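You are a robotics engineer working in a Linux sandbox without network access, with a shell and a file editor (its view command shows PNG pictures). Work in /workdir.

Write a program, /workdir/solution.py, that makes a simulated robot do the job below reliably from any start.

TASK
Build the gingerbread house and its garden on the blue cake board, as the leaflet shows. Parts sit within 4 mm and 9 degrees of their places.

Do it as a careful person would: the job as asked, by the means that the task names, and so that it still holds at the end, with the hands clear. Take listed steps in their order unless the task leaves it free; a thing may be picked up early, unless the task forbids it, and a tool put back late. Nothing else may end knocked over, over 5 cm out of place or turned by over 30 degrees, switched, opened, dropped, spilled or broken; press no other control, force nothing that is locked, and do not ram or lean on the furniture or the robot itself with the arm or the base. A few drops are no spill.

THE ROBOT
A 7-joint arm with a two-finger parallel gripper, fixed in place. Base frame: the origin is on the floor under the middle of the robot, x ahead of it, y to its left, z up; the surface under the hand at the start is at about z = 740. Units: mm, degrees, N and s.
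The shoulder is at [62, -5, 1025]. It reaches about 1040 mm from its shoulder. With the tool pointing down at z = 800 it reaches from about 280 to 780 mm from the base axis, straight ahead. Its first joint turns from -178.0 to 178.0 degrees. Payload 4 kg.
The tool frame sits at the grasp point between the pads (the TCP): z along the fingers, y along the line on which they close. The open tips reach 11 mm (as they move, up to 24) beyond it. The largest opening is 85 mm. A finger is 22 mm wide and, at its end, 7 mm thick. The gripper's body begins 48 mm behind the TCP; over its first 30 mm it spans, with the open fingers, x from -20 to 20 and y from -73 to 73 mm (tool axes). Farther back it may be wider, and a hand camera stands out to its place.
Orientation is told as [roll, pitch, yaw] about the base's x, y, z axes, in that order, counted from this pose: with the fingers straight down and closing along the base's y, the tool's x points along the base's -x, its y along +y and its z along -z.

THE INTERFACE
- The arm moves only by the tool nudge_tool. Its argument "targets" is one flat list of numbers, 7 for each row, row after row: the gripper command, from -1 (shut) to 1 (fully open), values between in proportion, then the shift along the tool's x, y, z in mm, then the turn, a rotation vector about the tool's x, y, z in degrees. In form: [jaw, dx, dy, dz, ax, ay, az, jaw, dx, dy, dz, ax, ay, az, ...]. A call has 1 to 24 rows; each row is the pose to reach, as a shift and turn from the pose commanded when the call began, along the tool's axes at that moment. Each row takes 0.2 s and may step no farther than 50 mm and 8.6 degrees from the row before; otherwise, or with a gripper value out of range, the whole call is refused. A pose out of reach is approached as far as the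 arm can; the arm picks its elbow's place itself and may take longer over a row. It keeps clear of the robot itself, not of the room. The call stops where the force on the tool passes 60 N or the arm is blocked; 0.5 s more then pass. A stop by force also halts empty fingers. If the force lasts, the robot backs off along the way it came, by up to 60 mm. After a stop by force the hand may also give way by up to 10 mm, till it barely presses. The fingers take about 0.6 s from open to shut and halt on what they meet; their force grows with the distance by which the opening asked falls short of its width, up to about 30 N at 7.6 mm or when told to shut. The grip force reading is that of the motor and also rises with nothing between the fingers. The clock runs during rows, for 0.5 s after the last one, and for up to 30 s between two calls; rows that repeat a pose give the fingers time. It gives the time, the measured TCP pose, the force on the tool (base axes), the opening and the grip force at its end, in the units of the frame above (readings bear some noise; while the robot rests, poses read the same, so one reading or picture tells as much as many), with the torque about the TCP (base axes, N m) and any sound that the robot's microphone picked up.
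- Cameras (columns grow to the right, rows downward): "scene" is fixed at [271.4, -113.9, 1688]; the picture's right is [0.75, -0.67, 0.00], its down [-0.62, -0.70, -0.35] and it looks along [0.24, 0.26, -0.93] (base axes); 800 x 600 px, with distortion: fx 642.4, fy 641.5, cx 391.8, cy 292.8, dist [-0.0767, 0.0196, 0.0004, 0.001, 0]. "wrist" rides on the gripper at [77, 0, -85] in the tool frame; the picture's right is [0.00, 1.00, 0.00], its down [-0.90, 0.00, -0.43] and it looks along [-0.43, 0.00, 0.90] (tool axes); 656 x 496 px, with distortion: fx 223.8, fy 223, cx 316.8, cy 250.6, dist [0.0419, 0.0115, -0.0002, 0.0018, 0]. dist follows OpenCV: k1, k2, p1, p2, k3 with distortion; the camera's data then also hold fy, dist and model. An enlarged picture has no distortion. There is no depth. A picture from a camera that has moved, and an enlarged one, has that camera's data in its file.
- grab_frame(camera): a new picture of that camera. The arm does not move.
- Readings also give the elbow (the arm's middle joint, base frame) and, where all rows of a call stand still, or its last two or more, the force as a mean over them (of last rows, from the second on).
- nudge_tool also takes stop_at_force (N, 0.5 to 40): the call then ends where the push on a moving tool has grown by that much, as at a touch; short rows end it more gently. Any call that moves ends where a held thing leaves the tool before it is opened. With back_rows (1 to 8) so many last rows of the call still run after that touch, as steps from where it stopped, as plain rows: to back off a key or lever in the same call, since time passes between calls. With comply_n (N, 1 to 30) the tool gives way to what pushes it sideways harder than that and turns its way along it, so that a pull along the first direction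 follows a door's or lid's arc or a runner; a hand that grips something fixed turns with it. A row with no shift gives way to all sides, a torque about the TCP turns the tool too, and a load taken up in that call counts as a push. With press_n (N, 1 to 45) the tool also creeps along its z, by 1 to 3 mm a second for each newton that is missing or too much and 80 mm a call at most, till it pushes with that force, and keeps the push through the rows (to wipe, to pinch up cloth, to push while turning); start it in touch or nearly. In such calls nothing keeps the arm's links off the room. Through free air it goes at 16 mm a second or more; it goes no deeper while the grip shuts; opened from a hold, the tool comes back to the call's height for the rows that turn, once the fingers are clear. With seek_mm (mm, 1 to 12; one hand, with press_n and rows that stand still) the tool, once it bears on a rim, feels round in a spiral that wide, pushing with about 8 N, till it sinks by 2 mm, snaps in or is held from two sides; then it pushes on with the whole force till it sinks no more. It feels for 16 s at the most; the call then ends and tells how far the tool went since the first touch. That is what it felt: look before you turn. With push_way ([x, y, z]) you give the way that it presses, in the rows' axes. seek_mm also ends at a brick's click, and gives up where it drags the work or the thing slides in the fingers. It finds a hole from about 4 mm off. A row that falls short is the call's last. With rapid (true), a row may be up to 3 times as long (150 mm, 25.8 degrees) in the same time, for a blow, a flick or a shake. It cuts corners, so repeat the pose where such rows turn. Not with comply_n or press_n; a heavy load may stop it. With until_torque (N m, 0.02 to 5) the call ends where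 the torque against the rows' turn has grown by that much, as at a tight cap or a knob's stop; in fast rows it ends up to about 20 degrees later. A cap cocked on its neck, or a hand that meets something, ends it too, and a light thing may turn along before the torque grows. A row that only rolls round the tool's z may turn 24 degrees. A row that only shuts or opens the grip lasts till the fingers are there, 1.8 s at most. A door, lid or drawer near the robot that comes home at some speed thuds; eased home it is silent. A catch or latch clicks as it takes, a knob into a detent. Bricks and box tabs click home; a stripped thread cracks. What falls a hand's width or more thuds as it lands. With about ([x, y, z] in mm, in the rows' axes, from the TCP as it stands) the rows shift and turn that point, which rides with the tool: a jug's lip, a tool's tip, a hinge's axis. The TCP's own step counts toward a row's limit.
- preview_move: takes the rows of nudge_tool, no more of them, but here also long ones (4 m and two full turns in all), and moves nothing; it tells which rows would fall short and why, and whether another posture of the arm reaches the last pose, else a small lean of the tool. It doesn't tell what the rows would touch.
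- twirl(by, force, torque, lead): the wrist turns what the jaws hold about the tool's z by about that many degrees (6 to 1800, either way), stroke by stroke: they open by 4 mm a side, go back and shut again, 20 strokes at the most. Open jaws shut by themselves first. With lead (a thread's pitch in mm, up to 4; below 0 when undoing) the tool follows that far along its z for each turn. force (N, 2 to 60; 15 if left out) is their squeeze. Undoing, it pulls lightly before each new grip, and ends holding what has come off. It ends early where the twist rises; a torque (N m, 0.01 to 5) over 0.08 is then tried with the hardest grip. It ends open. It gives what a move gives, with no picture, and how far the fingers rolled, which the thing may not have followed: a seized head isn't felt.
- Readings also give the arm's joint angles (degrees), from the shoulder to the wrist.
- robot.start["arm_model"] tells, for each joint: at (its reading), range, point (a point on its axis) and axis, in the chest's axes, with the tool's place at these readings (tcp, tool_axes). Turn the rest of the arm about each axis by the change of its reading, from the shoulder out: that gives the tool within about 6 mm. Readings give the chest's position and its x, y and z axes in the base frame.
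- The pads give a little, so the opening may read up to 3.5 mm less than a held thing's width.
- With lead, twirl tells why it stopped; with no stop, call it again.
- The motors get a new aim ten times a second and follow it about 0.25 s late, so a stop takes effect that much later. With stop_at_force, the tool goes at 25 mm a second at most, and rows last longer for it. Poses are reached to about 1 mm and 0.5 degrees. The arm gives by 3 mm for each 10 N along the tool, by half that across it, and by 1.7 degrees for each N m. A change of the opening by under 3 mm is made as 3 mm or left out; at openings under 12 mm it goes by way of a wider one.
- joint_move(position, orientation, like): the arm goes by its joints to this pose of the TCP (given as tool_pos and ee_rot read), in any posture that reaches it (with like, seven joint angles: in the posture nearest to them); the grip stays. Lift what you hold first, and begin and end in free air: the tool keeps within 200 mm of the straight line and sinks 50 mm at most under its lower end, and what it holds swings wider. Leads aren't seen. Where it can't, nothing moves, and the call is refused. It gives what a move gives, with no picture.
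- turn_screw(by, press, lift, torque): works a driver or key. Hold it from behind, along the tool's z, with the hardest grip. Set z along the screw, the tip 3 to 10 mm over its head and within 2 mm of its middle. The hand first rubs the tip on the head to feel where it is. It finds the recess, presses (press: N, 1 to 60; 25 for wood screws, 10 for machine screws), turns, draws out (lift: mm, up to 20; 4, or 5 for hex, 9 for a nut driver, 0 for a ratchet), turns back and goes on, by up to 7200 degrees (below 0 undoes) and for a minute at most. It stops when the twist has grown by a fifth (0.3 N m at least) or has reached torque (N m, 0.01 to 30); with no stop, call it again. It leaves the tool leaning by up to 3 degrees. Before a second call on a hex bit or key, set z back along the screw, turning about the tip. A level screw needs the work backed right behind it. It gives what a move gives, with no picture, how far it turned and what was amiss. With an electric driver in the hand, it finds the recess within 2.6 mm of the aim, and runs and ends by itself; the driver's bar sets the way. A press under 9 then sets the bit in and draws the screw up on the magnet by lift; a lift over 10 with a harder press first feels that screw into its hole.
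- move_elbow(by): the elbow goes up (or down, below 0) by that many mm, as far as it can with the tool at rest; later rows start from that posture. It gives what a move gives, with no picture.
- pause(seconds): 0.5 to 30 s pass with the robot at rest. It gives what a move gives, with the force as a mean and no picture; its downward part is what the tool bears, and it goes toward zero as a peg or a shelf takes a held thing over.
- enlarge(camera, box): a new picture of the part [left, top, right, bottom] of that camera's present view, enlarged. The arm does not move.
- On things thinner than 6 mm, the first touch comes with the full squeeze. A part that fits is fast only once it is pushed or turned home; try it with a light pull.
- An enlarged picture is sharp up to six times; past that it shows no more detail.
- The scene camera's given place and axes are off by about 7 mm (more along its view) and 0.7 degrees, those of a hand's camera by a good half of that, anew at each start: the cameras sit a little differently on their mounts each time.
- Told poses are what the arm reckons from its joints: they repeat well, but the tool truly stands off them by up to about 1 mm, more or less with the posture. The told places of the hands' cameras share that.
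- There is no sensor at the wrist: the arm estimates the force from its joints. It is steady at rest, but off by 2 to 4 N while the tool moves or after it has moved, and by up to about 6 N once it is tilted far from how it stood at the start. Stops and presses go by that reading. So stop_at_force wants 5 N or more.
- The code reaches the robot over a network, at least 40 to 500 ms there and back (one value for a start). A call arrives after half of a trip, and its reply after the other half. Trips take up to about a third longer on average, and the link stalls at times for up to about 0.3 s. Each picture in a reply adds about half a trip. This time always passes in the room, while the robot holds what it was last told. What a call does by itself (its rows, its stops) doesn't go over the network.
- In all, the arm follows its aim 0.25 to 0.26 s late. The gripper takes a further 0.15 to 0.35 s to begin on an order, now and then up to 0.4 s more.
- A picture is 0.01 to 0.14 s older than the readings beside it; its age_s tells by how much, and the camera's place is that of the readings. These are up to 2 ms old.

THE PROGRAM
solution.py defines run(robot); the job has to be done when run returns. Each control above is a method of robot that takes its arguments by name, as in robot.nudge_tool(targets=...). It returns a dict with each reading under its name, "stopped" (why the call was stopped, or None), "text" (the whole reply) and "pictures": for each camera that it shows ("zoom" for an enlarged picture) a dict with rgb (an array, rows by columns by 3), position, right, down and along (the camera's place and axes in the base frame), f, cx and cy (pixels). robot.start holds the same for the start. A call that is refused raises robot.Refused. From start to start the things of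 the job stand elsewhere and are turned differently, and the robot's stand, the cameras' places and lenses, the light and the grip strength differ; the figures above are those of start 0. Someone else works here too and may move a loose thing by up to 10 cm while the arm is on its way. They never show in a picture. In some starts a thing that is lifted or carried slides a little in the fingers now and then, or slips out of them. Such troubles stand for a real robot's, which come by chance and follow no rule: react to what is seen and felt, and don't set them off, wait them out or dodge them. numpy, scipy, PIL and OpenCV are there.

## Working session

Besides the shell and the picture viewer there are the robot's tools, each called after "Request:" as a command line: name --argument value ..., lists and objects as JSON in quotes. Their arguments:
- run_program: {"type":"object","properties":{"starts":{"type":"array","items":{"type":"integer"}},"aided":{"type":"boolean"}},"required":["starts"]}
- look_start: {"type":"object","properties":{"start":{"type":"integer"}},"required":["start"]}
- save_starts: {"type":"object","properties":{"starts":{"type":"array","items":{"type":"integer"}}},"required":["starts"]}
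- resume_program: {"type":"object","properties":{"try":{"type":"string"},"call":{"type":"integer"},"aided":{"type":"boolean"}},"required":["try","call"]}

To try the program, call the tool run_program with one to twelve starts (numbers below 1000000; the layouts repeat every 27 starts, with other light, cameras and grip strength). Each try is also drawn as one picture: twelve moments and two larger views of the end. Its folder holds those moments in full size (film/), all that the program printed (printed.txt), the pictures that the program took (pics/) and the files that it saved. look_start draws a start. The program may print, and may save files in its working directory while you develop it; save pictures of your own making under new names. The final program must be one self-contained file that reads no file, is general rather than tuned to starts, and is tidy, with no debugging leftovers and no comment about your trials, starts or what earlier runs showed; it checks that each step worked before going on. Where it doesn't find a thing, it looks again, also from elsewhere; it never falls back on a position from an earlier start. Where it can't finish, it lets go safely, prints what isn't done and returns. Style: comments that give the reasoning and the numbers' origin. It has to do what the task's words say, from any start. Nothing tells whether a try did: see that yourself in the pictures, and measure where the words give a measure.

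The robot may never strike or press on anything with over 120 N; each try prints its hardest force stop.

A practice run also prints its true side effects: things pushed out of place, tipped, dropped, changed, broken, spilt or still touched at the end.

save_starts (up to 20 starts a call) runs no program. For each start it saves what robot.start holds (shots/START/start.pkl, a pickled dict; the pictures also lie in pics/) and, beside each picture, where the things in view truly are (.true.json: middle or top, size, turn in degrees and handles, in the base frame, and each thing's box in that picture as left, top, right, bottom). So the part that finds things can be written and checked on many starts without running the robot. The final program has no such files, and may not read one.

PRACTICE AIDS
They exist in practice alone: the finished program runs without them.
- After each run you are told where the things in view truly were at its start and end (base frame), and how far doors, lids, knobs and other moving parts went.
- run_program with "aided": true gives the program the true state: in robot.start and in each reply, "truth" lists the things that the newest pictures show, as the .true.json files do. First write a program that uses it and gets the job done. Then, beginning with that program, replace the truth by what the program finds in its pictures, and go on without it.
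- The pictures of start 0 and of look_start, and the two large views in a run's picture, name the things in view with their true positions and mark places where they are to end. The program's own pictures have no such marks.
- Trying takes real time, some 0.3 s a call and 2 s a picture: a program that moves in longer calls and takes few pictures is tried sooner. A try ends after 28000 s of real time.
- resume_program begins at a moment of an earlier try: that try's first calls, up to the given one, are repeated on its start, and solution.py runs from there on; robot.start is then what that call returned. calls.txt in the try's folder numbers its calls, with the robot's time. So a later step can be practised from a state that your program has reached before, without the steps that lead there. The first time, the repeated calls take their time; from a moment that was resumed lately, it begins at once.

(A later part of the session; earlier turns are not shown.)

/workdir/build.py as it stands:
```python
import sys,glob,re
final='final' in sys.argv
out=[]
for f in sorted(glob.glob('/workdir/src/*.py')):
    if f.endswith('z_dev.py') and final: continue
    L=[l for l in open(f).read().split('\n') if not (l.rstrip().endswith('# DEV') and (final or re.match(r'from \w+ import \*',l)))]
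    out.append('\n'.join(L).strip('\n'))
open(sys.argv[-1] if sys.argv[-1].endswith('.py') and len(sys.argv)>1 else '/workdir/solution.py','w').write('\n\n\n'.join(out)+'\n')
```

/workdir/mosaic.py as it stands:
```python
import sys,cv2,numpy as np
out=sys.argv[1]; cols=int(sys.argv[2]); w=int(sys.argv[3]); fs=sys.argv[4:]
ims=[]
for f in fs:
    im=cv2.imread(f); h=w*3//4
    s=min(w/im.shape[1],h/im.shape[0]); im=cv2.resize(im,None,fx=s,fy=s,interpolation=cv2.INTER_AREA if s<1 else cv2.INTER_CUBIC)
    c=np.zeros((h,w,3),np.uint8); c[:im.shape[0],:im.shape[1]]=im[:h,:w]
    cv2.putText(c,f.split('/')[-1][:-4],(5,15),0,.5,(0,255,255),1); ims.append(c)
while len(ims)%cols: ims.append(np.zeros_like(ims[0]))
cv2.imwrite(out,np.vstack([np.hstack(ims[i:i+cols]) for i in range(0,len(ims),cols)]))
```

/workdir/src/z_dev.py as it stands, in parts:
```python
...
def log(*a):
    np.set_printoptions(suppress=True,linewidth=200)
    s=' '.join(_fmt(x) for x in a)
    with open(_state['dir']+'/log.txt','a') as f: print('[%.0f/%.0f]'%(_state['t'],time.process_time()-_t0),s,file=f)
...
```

```bash
cd /workdir && cat > dev/at.sh <<'E'
#!/bin/bash
# at.sh run pattern before after
grep -n -m1 -B${3:-12} -A${4:-6} -E "$2" /workdir/runs/$1/log.txt | sed -E 's/^[0-9]+[-:]//; s/ sd \[[^]]*\]//' | cut -c1-${5:-190}
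E
chmod +x dev/at.sh; echo 3; dev/at.sh 022_start3 SETBACK 10 8; echo 7; dev/at.sh 022_start7 SETBACK 6 12;  echo 2; dev/at.sh 022_start2 SETBACK 18 4
```

```text
3
[211/22] seated 1.40 0.17
[213/22]    arm [361.9, 508.1, 818.1] [-0.2, 0.3, -135.5] o17.6 g0.2 F[1.0, 0.2, 2.3] q[68, 51, 17, 72, -16, 59, -4]   [-0.23  0.54  0.66 -0.1  -0.06  0.1 ]
[215/22]    arm [361.1, 508.4, 863.5] [-0.2, 0.3, -135.5] o17.6 g0.1 F[0.2, -1.6, -1.6] q[68, 47, 19, 70, -15, 64, -4]   [-0.26 -0.58  0.13 -0.1  -0.05  0.09]
[215/22] MOVED gingerbread side piece [362.0, 508.0, 785.0] -135.00 0 pic 26
[219/23]    arm [363.2, 505.0, 868.1] [6.0, -9.4, -83.3] o17.6 g0.1 F[1.0, -0.4, 0.7] q[69, 50, 10, 63, 3, 71, 34]   [-0.56 -0.33 -0.34 -0.26  0.03  0.22]
[222/23]    arm [365.7, 502.8, 871.3] [0.1, -20.0, -40.1] o17.6 g0.0 F[-0.1, 0.8, 1.4] q[71, 51, 5, 64, 16, 72, 67]   [-0.4  -0.15  0.05 -0.07 -0.    0.09]
[222/23] board q0.61 n685 at [291.6 504.1 753.5] ypr [-45.6   0.   -0. ]
[222/23] board q0.40 n151 at [291.5 503.8 753.2] ypr [-45.6   0.    0. ]
[222/23] study right side piece q0.38 n92 at [361.2 508.1 754. ] ypr [44.7 -0.2 -0.4] true-est [ 0.6 -0.8 -0. ] tilt 0/0 yaw -135.0/45
[222/24] search right side piece q0.44 n112 at [362.9 508.  753. ] ypr [42.3 -1.1 -2.2]
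[222/24] SETBACK right side piece it isn't where it was
[226/24]    arm [364.9, 502.4, 1100.4] [0.2, -19.9, -40.1] o17.6 g0.0 F[-0.4, 1.5, 0.5] q[70, 47, 4, 28, 17, 110, 79]   [ 0.2  -0.82 -0.5  -0.1   0.1   0.  ]
[226/24] SETBACK right side piece there is no clear way there
[226/24] SETBACK right side piece there is no clear way there
[226/24] SETBACK right side piece there is no clear way there
[226/24] SETBACK right side piece there is no clear way there
[226/24] SETBACK right side piece there is no clear way there
[226/25] SETBACK right side piece there is no clear way there
7
[320/28] left 0.91 0.23 TRUE [-0.4  0.   0.6] tilt 38
[320/28] plan chimney 0.04 board tilts 0.24 0.00
[325/28]    arm [542.3, 444.8, 834.6] [0.3, 0.0, 134.9] o33.2 g0.0 F[-0.2, -2.7, 0.2] q[45, 59, 7, 50, -6, 72, -85]   [ 0.25  0.56 -0.62 -0.06 -0.02 -0.05]
[325/28] MOVED gingerbread chimney [484.0, 401.0, 768.0] -39.00 0 pic 40
[325/28] confirm chimney q0.00 n136 at [542.2 445.2 750.2] ypr [134.8   0.    0.2]
[325/28] take true-est [ 9.8 72.5 -0.7] tilt 0/0 yaw -39.0/135
[325/28] SETBACK chimney it isn't where it was
[328/28]    arm [541.8, 444.6, 1046.4] [0.1, 0.0, 134.9] o33.2 g0.1 F[0.1, -2.7, -1.7] q[43, 62, 7, 2, -7, 116, -88]   [-0.21  0.21 53.6   0.2   0.    0.  ]
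[328/28] SETBACK chimney the arm fell short of its aim
[335/28]    arm [540.8, 442.5, 1056.1] [-0.4, -0.1, 134.9] o33.2 g0.1 F[1.8, -2.0, -1.2] q[42, 62, -4, 1, 4, 116, -88]   [ 0.78  2.11 43.9   0.5  -0.1   0.  ]
[335/28] SETBACK chimney the arm fell short of its aim
[336/28]    arm [540.6, 442.6, 1057.7] [-0.5, 0.0, 134.9] o33.2 g0.1 F[1.6, -1.8, -1.0] q[42, 62, -4, 1, 4, 116, -88]   [-0.14  0.37 42.3   0.1   0.1  -0.  ]
[336/28] SETBACK chimney the arm fell short of its aim
[337/28]    arm [540.6, 442.6, 1057.6] [-0.5, 0.0, 134.9] o33.2 g0.1 F[1.5, -1.9, -0.9] q[42, 62, -4, 1, 4, 116, -88]   [-0.    0.37 42.4  -0.   -0.    0.  ]
[337/28] SETBACK chimney the arm fell short of its aim
[338/28]    arm [540.6, 442.6, 1057.6] [-0.5, 0.0, 134.9] o33.2 g0.0 F[1.6, -1.7, -1.0] q[42, 62, -4, 1, 4, 116, -88]   [ 0.    0.37 42.4   0.   -0.   -0.  ]
[338/28] SETBACK chimney the arm fell short of its aim
[339/28]    arm [540.6, 442.6, 1057.6] [-0.5, 0.0, 134.9] o33.2 g0.1 F[1.5, -1.7, -0.9] q[42, 62, -4, 1, 4, 116, -88]   [ 0.    0.37 42.4  -0.   -0.    0.  ]
[339/28] SETBACK chimney the arm fell short of its aim
2
[105/18] left 2.08 0.37 TRUE [-1.4 -1.4  0.8] tilt 0
[105/18] plan door gable 0.99 board tilts 30.11 30.00
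[111/19]    arm [649.4, 409.8, 888.6] [-0.2, 30.4, -90.6] o18.0 g0.1 F[-1.1, 2.8, 1.5] q[14, 58, -24, 54, -9, 57, 68]   [-0.18  0.31 -0.27  0.04  0.29  0.14]
[111/19] confirm door gable q0.93 n202 at [646.8 437.7 750.1] ypr [90.  -0.1  1.3]
[111/19] take true-est [ 0.3 -0.  -0.1] tilt 0/1 yaw -90.0/90
[115/19]    arm [648.8, 431.8, 849.3] [-1.6, 29.9, -90.9] o17.5 g0.1 F[1.7, 2.9, -0.1] q[17, 62, -23, 51, -8, 56, 68]   [ 0.07 -0.24  0.34  0.   -0.18  0.13]
[116/19]    arm [648.9, 431.7, 849.3] [-1.6, 29.9, -90.9] o12.8 g0.1 F[1.6, 2.8, -0.1] q[17, 62, -23, 51, -8, 56, 68]   [-0.03 -0.09  0.22  0.   -0.16  0.12]
[118/19]    arm [649.1, 431.6, 849.3] [-1.5, 29.9, -90.8] o7.2 g3.8 F[1.4, 3.2, -0.8] q[17, 62, -23, 51, -8, 56, 68]   [-0.11  0.13  0.12 -0.05 -0.15  0.03]
[118/19] pinch 7.00 0.40 7.20 3.80
[121/19]    arm [569.4, 322.4, 925.4] [10.5, 17.2, -131.5] o6.8 g4.3 F[0.1, 0.3, -0.6] q[39, 33, 6, 88, 5, 40, 9]   [-0.34 -0.12 -0.85  0.25  0.29  0.09]
[125/19]    arm [498.7, 224.2, 880.3] [0.0, 29.7, -170.1] o6.8 g4.3 F[-0.4, 0.6, -1.3] q[54, 25, 25, 122, 5, 7, -28]   [-0.16  0.35  0.01  0.02 -0.12  0.01]
[125/19] hold q0.73 n108 [ 0.09  1.   -0.17 -0.09 -0.49  0.01] -0.14 true-est [ 1.4  0.1 -0.4] tilt 0/1 yaw -170.0/10
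[125/19] board q0.90 n1083 at [506.7 212.9 753.2] ypr [ 9.9 -0.  -0. ]
[128/19]    arm [498.5, 225.6, 867.3] [-0.2, 30.6, -170.1] o6.8 g4.2 F[-0.2, 1.6, -0.8] q[54, 27, 26, 124, 5, 3, -28]   [0.14 0.26 0.19 0.11 0.11 0.01]
[128/19] hold q0.68 n107 [ 0.07  0.97 -0.16 -0.06 -0.39  0.03] -0.16 true-est [ 1.4  0.4 -0.1] tilt 1/0 yaw -170.0/10
[128/19] board q0.91 n1097 at [506.7 213.1 753.2] ypr [ 9.9 -0.  -0. ]
[128/19] off by 0.52 0.25
[131/19]    arm [498.3, 225.7, 855.2] [-0.2, 30.5, -170.1] o6.8 g3.7 F[-0.6, 1.0, 1.8] q[53, 29, 25, 124, 4, 1, -28] stopped in row 7: the force on the tool changed by as much as was asked; 
[131/19] SETBACK door gable the arm was stopped: stopped in row 7: the force on the tool changed by as much as was asked; the commanded pose now lies on the row's line, as far along as the t
[133/19]    arm [498.2, 225.9, 880.5] [-0.2, 30.6, -170.1] o6.8 g4.3 F[0.0, 1.0, 0.0] q[55, 25, 26, 123, 5, 6, -28]   [ 0.1  -0.22 -0.29  0.    0.1  -0.  ]
[135/19]    arm [498.5, 225.7, 1100.3] [-0.3, 30.5, -170.1] o6.8 g3.8 F[-0.3, 2.4, -0.6] q[62, 5, 30, 99, 11, 48, -28]   [ 0.38  0.25 -0.13  0.1  -0.1   0.  ]
[138/19]    arm [304.9, 303.1, 1099.7] [0.0, 20.1, -135.2] o6.8 g4.5 F[0.3, 2.4, -0.7] q[70, -4, 16, 104, 5, 60, -11]   [ 0.11 -0.19  0.36 -0.    0.1   0.  ]
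[142/19]    arm [396.0, 166.4, 1099.8] [-0.1, 20.1, -157.2] o6.8 g4.1 F[-0.2, 0.7, 0.4] q[62, -8, 30, 106, 8, 61, -11]   [-0.22  0.09  0.13  0.1   0.1   0.  ]
```

```bash
cd /workdir && dev/at.sh 022_start22 SETBACK 8 40 170; grep -h MOVED runs/022_start*/log.txt | wc -l
```

```text
[225/26]    arm [473.2, -58.3, 785.4] [-0.3, 0.1, -122.4] o28.9 g0.2 F[0.5, 1.1, 1.0] q[-10, 37, -3, 111, 3, 32, 63]   [ 0.22 -0.08  0.42  0.19 -0.16 -0.22]
[226/26]    arm [473.2, -58.4, 785.4] [-0.3, 0.1, -122.4] o23.7 g0.0 F[0.7, 1.0, 1.0] q[-10, 37, -3, 111, 3, 32, 63]   [ 0.09 -0.01  0.34  0.18 -0.15 -0.21]
[227/26]    arm [473.2, -58.4, 785.4] [-0.3, 0.1, -122.4] o17.7 g1.2 F[0.6, 1.0, 1.0] q[-10, 37, -3, 111, 3, 32, 63]   [ 0.08 -0.01  0.27  0.16 -0.14 -0.19]
[227/26] pinch 17.70 1.00 17.70 1.20
[229/26]    arm [473.2, -58.4, 785.5] [-0.3, 0.1, -122.4] o23.7 g0.0 F[0.8, 1.2, 0.7] q[-10, 37, -3, 111, 3, 32, 63]   [ 0.06 -0.    0.11  0.15 -0.13 -0.18]
[230/26]    arm [473.2, -58.4, 785.5] [-0.3, 0.1, -122.4] o17.7 g8.9 F[0.9, 1.3, 0.9] q[-10, 37, -3, 111, 3, 32, 63]   [ 0.05 -0.    0.09  0.14 -0.12 -0.17]
[230/26] pinch 17.70 1.30 17.70 8.90
[231/26]    arm [473.2, -54.0, 848.7] [0.2, -0.1, -122.4] o16.1 g0.1 F[1.4, 0.4, -1.3] q[-10, 29, -4, 109, 3, 42, 62] stopped in row 5: the held thing left the tool; the 
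[231/26] SETBACK left roof the arm was stopped: stopped in row 5: the held thing left the tool; the commanded pose is now the measured one
[233/26]    arm [473.1, -53.7, 873.3] [0.2, -0.2, -122.4] o16.1 g0.1 F[0.9, 0.5, -1.0] q[-10, 27, -4, 107, 3, 46, 62]   [ 0.2  -0.25  0.4   0.   -0.1  -0.  ]
[234/26]    arm [473.0, -53.7, 873.2] [0.2, -0.2, -122.4] o29.1 g0.1 F[0.9, 0.7, -1.0] q[-10, 27, -4, 107, 3, 46, 62]   [ 0.11 -0.28  0.42  0.   -0.09 -0.  ]
[237/26]    arm [473.0, -53.9, 918.9] [0.2, -0.2, -122.4] o29.1 g0.1 F[-1.0, 0.9, -1.0] q[-11, 23, -4, 103, 2, 54, 63]   [-0.17  0.04 -0.36  0.   -0.09 -0.  ]
[239/26]    arm [472.7, -54.2, 1100.2] [0.2, -0.2, -122.4] o29.1 g0.0 F[1.1, 0.1, 0.2] q[-11, 14, -5, 80, 1, 86, 64]   [-0.41 -0.09 -0.2  -0.   -0.   -0.  ]
[243/26]    arm [433.1, -31.7, 1100.2] [0.2, 20.0, 176.0] o29.1 g0.1 F[0.8, 0.8, 1.0] q[-9, -6, -3, 105, -1, 60, 2]   [-0.14 -0.2  -0.26 -0.13  0.   -0.2 ]
[243/26] MOVED gingerbread roof piece [475.0, -61.0, 762.0] -5.00 0 pic 29
[246/26]    arm [413.4, 132.3, 1100.2] [0.1, 20.0, -162.2] o29.1 g0.1 F[1.1, 1.3, 1.1] q[3, -5, -16, 104, -1, 60, -2]   [-0.33  0.31 -0.33 -0.1   0.   -0.01]
[249/26]    arm [333.6, 278.4, 1100.2] [0.2, 20.0, -140.2] o29.1 g0.0 F[-0.2, 0.2, 1.0] q[15, -3, -30, 102, 1, 60, -6]   [ 0.09 -0.44 -0.18 -0.2   0.   -0.01]
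[250/26]    arm [333.7, 278.2, 1100.2] [0.2, 20.1, -140.2] o29.1 g0.1 F[-0.2, -0.1, 1.0] q[15, -3, -30, 102, 1, 60, -6]   [ 0.03 -0.14 -0.16 -0.18  0.1  -0.01]
[250/27] board q0.88 n4953 at [528.  169.8 753. ] ypr [ 5.1  0.  -0. ]
[250/27] slotted holder q0.76 n1091 at [504.4 399.  750.1] ypr [ 0.3 -0.   0. ]
[250/27] flat holder q0.73 n1043 at [506.7 -59.5 750.3] ypr [-2.8 -0.   0. ]
[250/28] confirm window gable q0.86 n365 at [519.6 260.6 755.6] ypr [ 5.4 -0.   0.3]
[250/28] confirm door gable q0.66 n571 at [525.7 182.4 755.6] ypr [5.1 0.1 0.3]
[250/28] confirm left side piece q0.69 n158 at [480.4 217.6 754.4] ypr [94.9 -0.1 -0.9]
[250/28] confirm right side piece q0.90 n149 at [568.6 226.3 753.4] ypr [94.9 -0.2 -1.3]
[250/28] confirm right roof q0.86 n576 at [563.9 -62.2 750.4] ypr [-2.5 -0.   0.8]
[250/28] confirm chimney q0.88 n320 at [642.  -66.  750.4] ypr [87.1  0.   0.1]
[250/28] confirm forked tree half q0.85 n270 at [504.3 398.8 750.1] ypr [90.2 -0.1 -0.2]
[250/28] confirm pointed tree half q0.84 n333 at [549.5 399.  750.2] ypr [89.3 -0.1 -0.2]
[250/28] confirm red lollipop q0.87 n132 at [ 638.8 -114.8  806.7] ypr [-2.8  0.9  3.1]
[250/28] confirm yellow lollipop q0.82 n229 at [614.1  49.3 750.6] ypr [ -86.8  -48.4 -179.2]
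[250/28] confirm figure q0.80 n288 at [459.4 398.2 750. ] ypr [90.5 -0.1 -0.1]
[250/29] confirm left fence q0.68 n40 at [366.7 -53.4 750. ] ypr [87.2 -0.   0. ]
[250/29] confirm right fence q0.93 n136 at [408.6 -55.1 750. ] ypr [87.  -0.   0.2]
[250/30] search left roof q0.75 n605 at [474.  -59.3 754.7] ypr [175.1   0.3  -2.9]
[258/30]    arm [390.1, -45.4, 855.3] [0.0, -20.0, -139.8] o29.1 g0.1 F[0.0, 0.3, 0.1] q[-4, 31, -9, 110, 19, 58, 22]   [ 0.16  0.8   0.75 -0.07 -0.   -0.19]
[261/30]    arm [419.1, -120.9, 856.2] [0.2, -20.0, 179.8] o29.1 g0.1 F[-0.2, 1.6, 0.9] q[-15, 37, 0, 96, 6, 66, 11]   [-0.03 -0.09  0.02 -0.13 -0.    0.19]
[261/30] study left roof q0.98 n537 at [475.9 -60.6 749.7] ypr [175.    0.   -0.3] true-est [ 0.8  0.5 -0.3] tilt 0/0 yaw -5.0/175
[261/31] plan left roof 1.18 board tilts 0.26 38.00
[266/31]    arm [475.3, -61.4, 830.3] [-0.1, 0.4, -124.8] o29.1 g0.1 F[1.0, 0.2, 0.7] q[-21, 33, -18, 109, 14, 40, 51]   [-0.71 -0.15 -0.14 -0.01  0.17 -0.22]
[266/31] confirm left roof q0.98 n250 at [475.  -60.4 749.9] ypr [175.    0.   -0.1]
[266/31] take true-est [-0.1  0.6 -0.6] tilt 0/0 yaw -5.0/175
[269/31]    arm [475.2, -60.0, 785.3] [-0.2, 0.3, -124.8] o29.1 g0.0 F[-0.3, 0.1, 1.3] q[-19, 38, -15, 111, 16, 33, 48]   [ 0.54 -0.07  0.07  0.19  0.18 -0.22]
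[270/31]    arm [475.0, -60.5, 785.5] [-0.1, 0.0, -124.9] o23.9 g0.1 F[1.1, 1.4, -0.9] q[-19, 38, -15, 111, 17, 33, 48]   [-0.09  0.07 -0.14  0.07 -0.13 -0.11]
[272/31]    arm [475.0, -60.4, 785.5] [-0.1, 0.0, -124.9] o17.7 g1.3 F[1.0, 1.5, -0.5] q[-19, 38, -15, 111, 17, 33, 48]   [ 0.01 -0.   -0.11  0.07 -0.12 -0.1 ]
[272/31] pinch 17.70 1.00 17.70 1.30
[273/31]    arm [475.0, -60.4, 785.5] [-0.1, 0.0, -124.9] o23.7 g0.0 F[0.9, 1.5, -0.6] q[-19, 38, -15, 111, 17, 33, 48]   [ 0.01 -0.   -0.09  0.06 -0.11 -0.09]
[275/31]    arm [475.0, -60.4, 785.5] [-0.1, 0.0, -124.9] o17.7 g3.2 F[1.3, 1.4, -0.8] q[-19, 38, -15, 111, 17, 33, 48]   [ 0.   -0.   -0.07  0.06 -0.1  -0.09]
[275/31] pinch 17.70 1.30 17.70 3.20
38
```

```bash
cd /workdir && awk -F'[[/]' '$2>=138 && $2<=182' runs/022_start2/log.txt | grep -v confirm | sed -E 's/ sd \[[^]]*\]//' | cut -c1-200 | head -40; echo; grep -A14 "left 2.08" runs/022_start2/log.txt | head -0;  grep -B22 "left 2.08" runs/022_start2/log.txt | grep -v "   arm" | cut -c1-200
```

```text
[138/19]    arm [304.9, 303.1, 1099.7] [0.0, 20.1, -135.2] o6.8 g4.5 F[0.3, 2.4, -0.7] q[70, -4, 16, 104, 5, 60, -11]   [ 0.11 -0.19  0.36 -0.    0.1   0.  ]
[142/19]    arm [396.0, 166.4, 1099.8] [-0.1, 20.1, -157.2] o6.8 g4.1 F[-0.2, 0.7, 0.4] q[62, -8, 30, 106, 8, 61, -11]   [-0.22  0.09  0.13  0.1   0.1   0.  ]
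[143/19]    arm [395.9, 166.7, 1099.9] [-0.1, 20.1, -157.1] o6.8 g3.8 F[-0.2, 0.7, 0.3] q[63, -8, 30, 106, 8, 61, -11]   [-0.12 -0.24  0.02  0.13  0.09 -0.09]
[147/19]    arm [429.9, 5.8, 1099.8] [0.1, 20.3, -179.1] o6.8 g4.4 F[0.4, 0.9, -0.7] q[52, -11, 42, 107, 12, 61, -12]   [ 0.16  0.24  0.27 -0.07  0.3  -0.09]
[148/19]    arm [429.8, 5.9, 1099.7] [0.2, 20.3, -179.0] o6.8 g3.9 F[0.4, 0.9, -0.7] q[52, -11, 42, 107, 12, 61, -12]   [-0.    0.09  0.28 -0.13  0.28 -0.18]
[148/21] board q0.86 n5917 at [507.8 214.  752.8] ypr [10.  0. -0.]
[148/21] slotted holder q0.74 n1841 at [512.5 438.2 750.2] ypr [-0.1  0.   0. ]
[148/21] flat holder q0.69 n1771 at [512.5 -18.9 750.4] ypr [-0.1  0.   0. ]
[148/22] plan door gable 0.61 board tilts 30.11 30.00
[155/22]    arm [499.2, 227.5, 880.6] [-0.1, 30.6, -170.0] o6.8 g4.2 F[-0.9, 0.5, 0.6] q[50, 25, 20, 123, 33, 7, -55]   [ 0.08 -0.61 -0.16  0.06  0.21  0.01]
[155/22] hold q0.67 n105 [ 0.23  0.95 -0.08 -0.1   0.73 -0.06] -0.10 true-est [1.3 0.  1.5] tilt 4/1 yaw -170.0/10
[155/23] board q0.93 n1131 at [506.8 212.8 753.2] ypr [ 9.9 -0.  -0. ]
[158/23]    arm [498.9, 226.2, 867.4] [-0.3, 29.1, -170.1] o6.8 g4.0 F[0.1, 0.2, 0.2] q[47, 26, 17, 122, 32, 6, -54]   [ 0.4  -0.4   0.37  0.2  -0.17 -0.07]
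[158/23] hold q0.64 n105 [ 0.22  0.91 -0.04 -0.07  0.78 -0.03] -0.11 true-est [0.8 0.2 1.6] tilt 3/0 yaw -170.0/10
[158/23] board q0.93 n1098 at [507.  213.  753.2] ypr [ 9.9 -0.  -0. ]
[158/23] off by 0.72 0.26
[161/23]    arm [497.9, 225.8, 855.5] [-0.3, 29.3, -170.1] o6.8 g4.2 F[-1.2, 0.5, 5.1] q[49, 28, 20, 123, 32, 3, -55]   [ 0.67 -0.12 -2.63  0.23  0.08 -0.03]
[161/23] seated 3.01 0.24
[163/23]    arm [497.9, 225.8, 855.5] [-0.2, 29.2, -170.1] o17.5 g0.0 F[0.7, 1.0, 1.4] q[49, 28, 20, 123, 32, 4, -55]   [ 0.54 -0.1  -0.72  0.11 -0.03 -0.03]
[165/23]    arm [476.5, 222.3, 892.6] [-0.3, 29.2, -170.1] o17.5 g0.0 F[-0.1, 0.2, -0.6] q[50, 21, 18, 124, 31, 10, -54]   [-0.38 -0.39  1.46  0.2  -0.03 -0.03]
[165/23] MOVED gingerbread door gable [505.0, 227.0, 810.0] -170.00 4 pic 21
[171/23]    arm [582.4, 231.4, 871.0] [0.1, -20.0, 79.7] o17.5 g0.1 F[0.6, 2.2, 0.1] q[21, 40, 11, 88, -34, 50, -92]   [ 0.37 -1.15  1.32  0.   -0.    0.28]
[171/24] board q0.87 n1242 at [507.1 212.9 753.1] ypr [ 9.9 -0.  -0. ]
[171/24] board q0.71 n260 at [506.2 213.6 753.1] ypr [ 9.7 -0.  -0. ]
[171/24] study door gable q0.83 n416 at [507.7 227.9 758.8] ypr [ 9.9 -4.2  1. ] true-est [ 0.9  0.4 -1.7] tilt 4/4 yaw -170.0/10
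[171/24] left 5.46 4.31 TRUE [-0.7  0.1  3.8] tilt 4
[171/24] plan door gable 0.01 board tilts 4.31 0.00
[176/24]    arm [536.2, 227.2, 896.8] [-8.4, -5.5, 139.6] o17.5 g0.1 F[0.4, 1.6, -0.6] q[22, 34, 3, 89, -13, 53, -53]   [-0.12  0.33  0.97  0.1   0.16  0.16]
[179/24]    arm [497.6, 223.9, 904.4] [-0.9, 4.2, -170.1] o17.5 g0.1 F[1.8, -0.1, -1.3] q[24, 30, -5, 94, 4, 52, -20]   [ 0.01 -0.26 -0.   -0.08  0.01 -0.02]
[179/24] take true-est [ 0.3 -1.1 -1.7] tilt 4/4 yaw -170.0/9

[83/17] pinch 7.00 0.40 7.20 0.20
[86/17] pinch 7.00 0.55 7.20 2.70
[91/17] hold q0.84 n117 [ 0.25  1.05 -0.1   0.42 -0.09  0.32] -0.15 true-est [ 0.6 -0.7  0.4] tilt 1/0 yaw -170.0/10
[91/17] board q0.86 n1787 at [507.1 212.7 753.3] ypr [ 9.9  0.1 -0. ] sd [0.08 0.08 0.13 0.03 0.03 0.04]
[94/17] hold q0.91 n115 [ 0.35  1.02 -0.16  0.46 -0.44  0.31] -0.15 true-est [ 0.4 -0.4 -0.3] tilt 1/0 yaw -170.0/10
[94/18] board q0.84 n1745 at [506.9 212.7 753.5] ypr [10. -0. -0.] sd [0.09 0.08 0.13 0.03 0.03 0.04]
[94/18] off by 0.58 0.38
[97/18] seated 0.68 0.46
[100/18] MOVED gingerbread window gable [491.0, 303.0, 807.0] -170.00 0 pic 11
[105/18] board q0.91 n1889 at [507.4 212.8 753.2] ypr [10. -0.  0.] sd [0.08 0.07 0.13 0.03 0.03 0.04]
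[105/18] board q0.78 n270 at [508.3 212.8 753.2] ypr [ 9.9  0.  -0. ] sd [0.08 0.13 0.17 0.03 0.03 0.12]
[105/18] study window gable q0.94 n358 at [490.1 303.  755. ] ypr [10.2 -0.   0.2] sd [0.27 0.25 0.37 0.23 0.14 0.1 ] true-est [ 0.9  0.1 -1. ] tilt 0/0 yaw -170.0/10
[105/18] left 2.08 0.37 TRUE [-1.4 -1.4  0.8] tilt 0
```

```bash
cd /workdir && python replay.py runs/022_start2 >/dev/null; awk -F'[[/]' '$2>=179 && $2<=215' runs/022_start2/log.txt | grep -v confirm | sed -E 's/ sd \[[^]]*\]//' | cut -c1-200 | head -24; cd runs/022_start2/re; ls | tail -22 | tr '\n' ' '; python ../../../mosaic.py /tmp/m.png 3 530 014_put* 015_put* 020_put* 021_study* 022_study* 023_take*
```

```text
[179/24]    arm [497.6, 223.9, 904.4] [-0.9, 4.2, -170.1] o17.5 g0.1 F[1.8, -0.1, -1.3] q[24, 30, -5, 94, 4, 52, -20]   [ 0.01 -0.26 -0.   -0.08  0.01 -0.02]
[179/24] take true-est [ 0.3 -1.1 -1.7] tilt 4/4 yaw -170.0/9
[183/24]    arm [501.0, 226.1, 859.5] [-1.5, 4.1, -171.3] o17.5 g0.1 F[1.8, 0.7, -0.1] q[24, 34, -5, 97, 4, 45, -21]   [-0.15 -0.07  0.07 -0.21 -0.05  0.11]
[184/24]    arm [501.0, 226.1, 859.7] [-1.5, 4.1, -171.3] o12.8 g0.1 F[1.8, 0.6, 0.0] q[24, 34, -5, 97, 4, 45, -21]   [-0.11 -0.06 -0.14 -0.19 -0.05  0.1 ]
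[186/24]    arm [501.0, 226.1, 859.7] [-1.5, 4.1, -171.2] o7.5 g0.7 F[1.8, 0.5, -0.1] q[24, 34, -5, 97, 4, 45, -21]   [-0.09 -0.05 -0.11 -0.17 -0.05 -0.01]
[186/24] pinch 7.00 0.40 7.50 0.70
[187/24]    arm [501.0, 226.1, 859.6] [-1.5, 4.1, -171.2] o12.5 g0.1 F[1.8, 0.7, -0.1] q[24, 34, -5, 97, 4, 45, -21]   [-0.08 -0.04  0.01 -0.16 -0.04 -0.01]
[189/24]    arm [501.0, 226.0, 859.7] [-1.4, 4.1, -171.2] o7.5 g0.7 F[1.6, 0.2, 0.5] q[24, 34, -5, 97, 4, 45, -21]   [-0.07  0.07 -0.1  -0.25 -0.04 -0.01]
[189/24] pinch 7.00 0.55 7.50 0.70
[190/24]    arm [501.0, 226.0, 859.6] [-1.9, 4.0, -171.2] o13.2 g0.0 F[1.6, -0.2, -0.6] q[23, 34, -5, 97, 3, 45, -21]   [-0.06  0.05  0.02  0.27 -0.14 -0.  ]
[192/24]    arm [501.1, 225.7, 859.6] [-1.8, 4.0, -171.2] o6.0 g29.2 F[2.4, 0.3, -0.4] q[23, 34, -5, 97, 3, 45, -21]  crash [ 0.    0.36  0.01  0.15 -0.13 -0.  ]
[192/24] pinch 7.00 0.70 6.00 29.20
[195/24]    arm [504.9, 225.4, 881.9] [-0.1, -0.2, -170.0] o6.0 g29.9 F[0.1, -1.2, -1.4] q[23, 35, -5, 90, 4, 56, -20]   [ 0.18  0.25  0.39 -0.   -0.05 -0.12]
[195/24] MOVED gingerbread door gable [-2857.0, -7900.0, -59947.0] -171.00 4 pic 24
[195/24] hold q0.01 n122 [ 0.1  -0.22  0.04 -0.13  0.04  0.01] 0.01 true-est [ -4489.7  -7304.8 -60812.8] tilt 4/0 yaw -171.0/10
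[195/24] board q0.84 n1542 at [507.2 213.2 753.2] ypr [10. -0.  0.]
[195/24] SETBACK door gable it doesn't sit in the fingers as it did
[197/24]    arm [504.8, 225.2, 907.5] [-0.1, -0.1, -170.0] o6.0 g29.2 F[0.3, -2.0, -1.5] q[23, 33, -5, 88, 3, 59, -19]   [-0.14  0.18 -0.6   0.    0.1  -0.  ]
[200/24]    arm [503.9, 225.0, 1099.7] [-0.1, -0.1, -170.0] o6.0 g29.4 F[3.6, 0.0, -1.0] q[24, 26, -6, 63, 2, 91, -18]   [-0.92  0.04  0.3  -0.    0.    0.  ]
[203/24]    arm [305.3, 302.7, 1099.6] [-0.1, 20.0, -135.1] o6.0 g29.6 F[1.0, 0.6, -2.3] q[33, -3, -18, 103, 2, 60, -7]   [-0.38  0.36  0.29  0.13 -0.   -0.09]
[206/25]    arm [396.7, 166.4, 1100.1] [0.1, 19.9, -157.3] o6.0 g29.2 F[-1.2, 0.6, -0.6] q[22, -5, -5, 105, 1, 60, -5]   [ 0.04  0.35 -0.09 -0.14 -0.1   0.1 ]
[209/25]    arm [430.1, 5.4, 1099.8] [-0.1, 20.1, -179.0] o6.0 g30.1 F[-1.3, 0.3, -0.5] q[10, -7, 8, 106, 1, 60, -1]   [-0.12  0.63  0.17  0.17  0.1  -0.19]
[209/26] board q0.81 n5725 at [507.9 214.  752.9] ypr [10.  0. -0.]
[209/26] slotted holder q0.73 n1781 at [512.7 438.2 750.2] ypr [-0.1  0.   0. ]
020_put_door_gable.jpg 021_study_door_gable.jpg 022_study_door_gable.jpg 023_take_door_gable.jpg 024_put_door_gable.jpg 025_stock.jpg 026_stock.jpg 027_stock.jpg 028_put_door_gable.jpg 029_stock.jpg 030_stock.jpg 031_stock.jpg 032_put_door_gable.jpg 033_stock.jpg 034_stock.jpg 035_stock.jpg 036_put_door_gable.jpg 037_stock.jpg 038_stock.jpg 039_stock.jpg 040_put_door_gable.jpg log.txt 
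```

View /tmp/m.png

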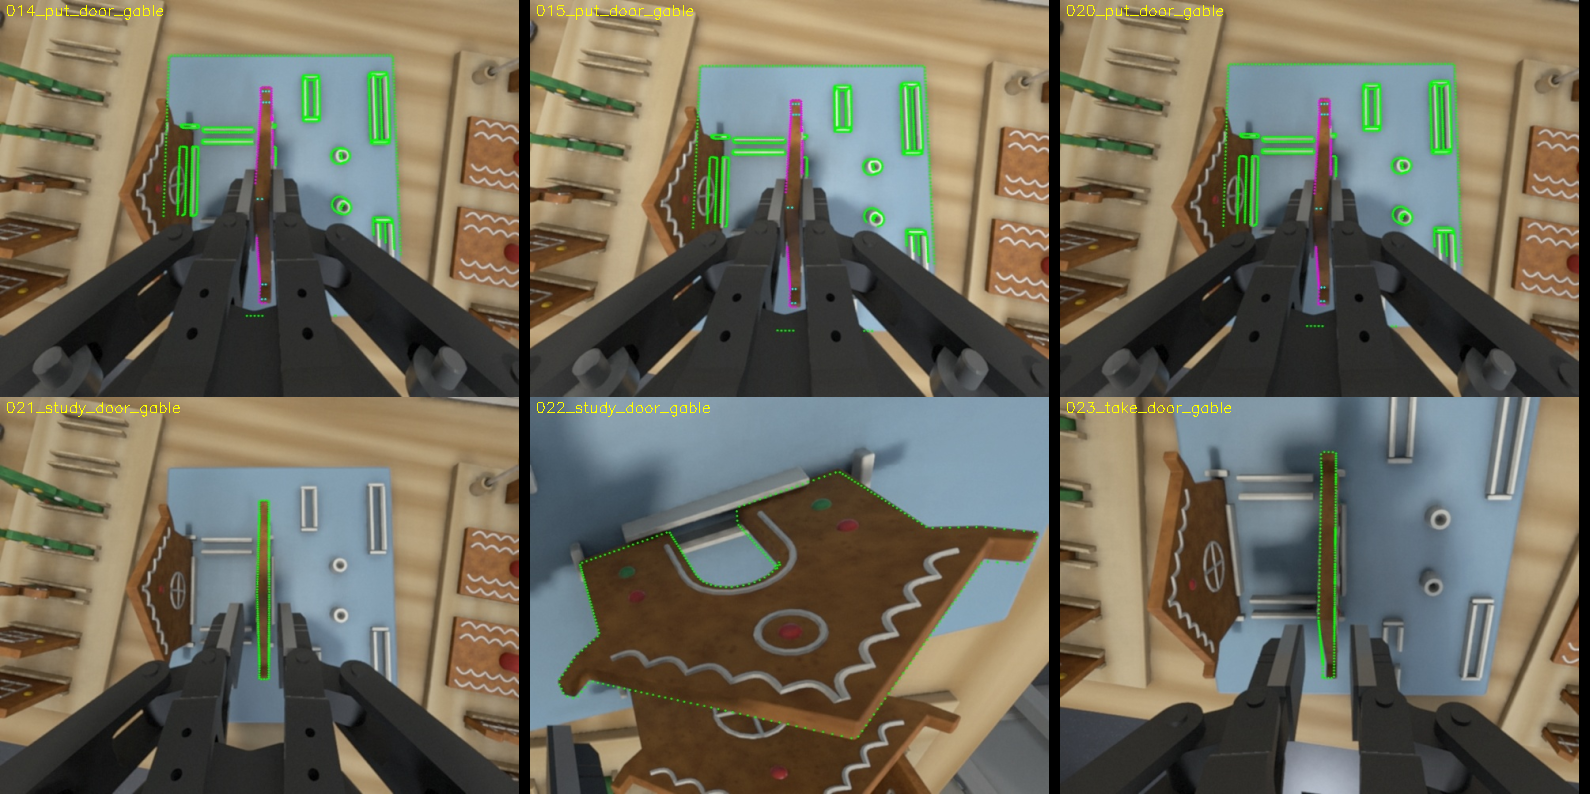

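```bash
cd /workdir && for r in 016_start3 017_start3 018_start3 019_start3 020_start16 020_start19; do echo == $r; wc -c runs/$r/printed.txt; done; cut -c1-420 runs/020_start16/printed.txt | head -30;  cut -c1-420 runs/020_start19/printed.txt | head -30; grep -n -A45 "^def experiment\|^def run" runs/020_start16/solution.py | tail -60
```

```text
== 016_start3
840 runs/016_start3/printed.txt
== 017_start3
795 runs/017_start3/printed.txt
== 018_start3
1872 runs/018_start3/printed.txt
== 019_start3
1542 runs/019_start3/printed.txt
== 020_start16
1010 runs/020_start16/printed.txt
== 020_start19
1149 runs/020_start19/printed.txt
left side  rows 1 from 6 reads 6.8 end 1.45 0.0 1.2 2.6 2.8 3.3 2.8 2.9 3.2 3.6 0.0 crash
right side rows 4 from 6 reads 6.8 end 1.45 0.1 2.9 2.8 3.1 3.0 3.5 3.6 3.2 3.1 0.0 crash
figure rows 1 from 11 reads 6.8 end 1.15 2.7 3.0 2.2 2.6 2.8 3.0 2.9 28.2 crash
forked tre rows 4 from 11 reads 6.8 end 1.15 0.7 3.0 2.7 2.6 2.5 3.0 2.5 23.9 None
pointed tr rows 1 from 6 reads 7.3 end 1.45 0.7 2.0 2.3 2.7 2.8 3.2 2.8 3.0 3.1 23.2 crash
left fence rows 4 from 6 reads 6.8 end 1.45 2.0 3.4 3.4 3.2 3.2 2.9 3.2 2.8 3.1 23.6 crash
right fenc rows 1 from 11 reads 6.8 end 1.45 1.9 2.8 2.9 3.4 3.3 3.0 3.3 3.1 3.0 24.3 crash
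left roof rows 4 from 11 reads 17.6 end 2.95 0.5 1.5 0.1 0.1 2.2 2.8 2.6 2.7 2.9 3.2 5.3 6.0 6.6 7.3 7.8 6.1 7.5 7.3 7.4 10.2 None
right roof rows 1 from 6 reads 17.6 end 2.95 0.0 0.1 0.0 1.8 0.3 1.7 2.8 3.2 2.6 10.5 10.8 5.4 6.9 7.1 7.1 5.5 7.8 7.0 9.5 7.7 None
chimney rows 4 from 6 reads 21.9 end 2.95 0.3 0.1 0.2 2.4 2.5 2.7 2.9 2.8 2.9 5.7 5.1 7.2 5.8 5.5 7.7 8.2 7.9 10.9 11.0 10.9 None
left side  rows 1 from 6 reads 3.1 end 2.95 3.1 3.6 0.1 0.0 2.2 3.5 4.2 4.8 3.9 4.7 4.6 4.8 4.6 4.8 0.1 0.2 0.1 0.0 0.1 0.0 None
right side rows 4 from 6 reads 6.7 end 2.05 2.2 0.0 0.0 0.1 2.4 3.9 4.0 4.3 4.2 4.5 4.4 4.7 4.7 0.0 crash
figure rows 1 from 11 reads 6.7 end 1.75 0.0 3.7 3.5 4.3 4.3 4.0 4.0 4.0 3.6 3.6 3.9 19.9 crash
forked tre rows 4 from 11 reads 6.7 end 1.75 0.0 0.0 0.0 2.5 3.7 4.1 3.8 4.2 4.3 3.8 3.5 31.5 crash
pointed tr rows 1 from 6 reads 6.7 end 2.20 1.8 3.6 0.0 0.0 2.3 3.9 4.1 4.5 4.5 4.7 5.0 4.4 4.8 4.7 32.2 crash
left fence rows 4 from 6 reads 6.7 end 2.05 2.6 0.1 0.1 1.4 3.0 3.9 4.6 4.3 4.7 4.8 5.0 4.7 4.3 31.1 crash
right fenc rows 1 from 11 reads 6.7 end 2.20 3.2 0.0 0.0 1.2 3.5 4.2 4.1 4.5 4.7 4.5 4.2 4.6 4.5 4.3 31.9 crash
left roof rows 4 from 11 reads 17.6 end 2.95 0.0 0.0 1.9 1.1 2.7 3.4 3.4 3.4 3.8 2.8 4.0 3.7 4.8 4.9 6.2 7.2 6.8 7.5 7.1 7.5 None
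right roof rows 1 from 6 reads 17.6 end 2.95 0.1 0.1 0.9 0.6 2.5 0.9 2.6 3.5 3.1 4.1 3.6 3.9 3.4 6.4 6.7 6.8 6.7 7.2 7.0 6.8 None
chimney rows 4 from 6 reads 22.1 end 2.95 0.4 0.1 0.1 3.1 0.4 2.7 3.8 3.2 3.6 3.1 3.8 6.1 7.3 7.2 6.9 6.8 6.8 7.2 7.0 11.1 None
1753-    np.set_printoptions(suppress=True,linewidth=200)
1754-    s=' '.join(_fmt(x) for x in a)
1755-    with open(_state['dir']+'/log.txt','a') as f: print('[%.0f/%.0f]'%(_state['t'],time.process_time()-_t0),s,file=f)
1756-def record(view,picture,arm): _state['n']+=1; view.n=_state['n']
1757-def show(tag,views,items,bench=None):
1758-    if not _state.get('show'): return
1759-    for v in views:
1760-        im=np.ascontiguousarray((255*(v.rgb[...,::-1]/255)**.75).astype(np.uint8))
1761-        sets=[(s,T,v,[x for i,x in enumerate(items) if i!=j],(0,255,0)) for j,(s,T) in enumerate(items)]
1762-        if bench is not None and bench.held:
1763-            b=copy.copy(v); b.screens=v.screens[:1]; sets.append((*bench.screens(v.T@inv(bench.arm.camera))[1],b,items,(255,0,255)))
1764-        for s,T,w,o,c in sets:
1765-            if np.linalg.norm(v.project(apply(T,s.middle))-v.size/2)>2000: continue
1766-            e=Edges(s,T,w,o)
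1767-            for uv,r in zip(v.project(apply(T,e.p)),e.rim):
1768-                if r or c[0]: cv2.circle(im,tuple(int(x) for x in np.round(uv*8)),6,c if r else (255,255,0),-1,cv2.LINE_AA,3)
1769-        cv2.imwrite(_state['dir']+'/%03d_%s.jpg'%(v.n,tag.replace(' ','_')),im)
1770-def _plain(x):
1771-    if isinstance(x,dict): return {k:_plain(v) for k,v in x.items() if k not in ('rgb','text')}
1772-    if isinstance(x,(list,tuple)): return [_plain(v) for v in x]
1773-    if isinstance(x,np.ndarray): return x.tolist()
1774-    return x
1775-class Tape:
--
1786:def run(robot):
1787-    b=Builder(robot); arm,bench=b.arm,b.bench
1788-    b.finder.survey()
1789-    def jaw(o,n=1):
1790-        r=robot.nudge_tool(targets=[2*o/85-1,0,0,0,0,0,0]*n); arm.note(r); arm.asked=o; return r
1791-    order=[2,3,11,7,8,12,13,4,5,6]
1792-    for k,i in enumerate(order):
1793-        part=bench.parts[i]
1794-        ways=[g for g in part.kind.grips]
1795-        c,grip,_=b.planner.choose(part,part.T,[part.T],ways)
1796-        arm.asked=grip.wide
1797-        bench.travel(part.T@grip.T@STANDOFF)
1798-        b.finder.confirm(part,[bench.look(bounds(part.solid,part.T,15))])
1799-        tool=part.T@grip.T
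1800-        arm.follow([tool],10)
1801-        n=1 if k%2==0 else 4
1802-        w={7:7,18:17.7,22:22,32:32}[round(grip.width)]
1803-        out=[]
1804-        for a in w-np.arange(0.1,3.0,0.15):
1805-            r=jaw(a,n); out.append('%.1f'%r['grasp_force']); o=r['opening']
1806-            if r.get('heard') or r['grasp_force']>12: break
1807-            last=o; jaw(w+(6 if k%4<2 else 11))
1808-        print(part.name[:10],'rows',n,'from',6 if k%4<2 else 11,'reads',last,'end %.2f'%(w-a),' '.join(out),r.get('heard'))
1809-        jaw(w+11); arm.follow([tool@STANDOFF],15)
1810-    # settling
1811-    import json
1812-    rng=np.random.default_rng(0); rec=[]
1813-    base=shifted(arm.T,60*Z); arm.follow([base]); cmd=None
1814-    def rows(L):
1815-        r=robot.nudge_tool(targets=np.ravel([[2*arm.asked/85-1,*v] for v in L]).tolist()); arm.note(r); rec.append((L[-1],len(L),arm.T.tolist(),r['joint angles']))
1816-    rows([[0]*6])
1817-    for size in (0,0.3,0.6,1.2,5,20):
1818-        for k in range(8):
1819-            v=(unit(rng.normal(size=3))*size).tolist()+(unit(rng.normal(size=3))*min(size,5)*0.4).tolist()
1820-            rows([v]*(1 if k<4 else 3)); rows([untwist(inv(twist(np.array(v)))).tolist()]*(1 if k<4 else 3))
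1821-    json.dump(rec,open('rec.txt','w'))
```

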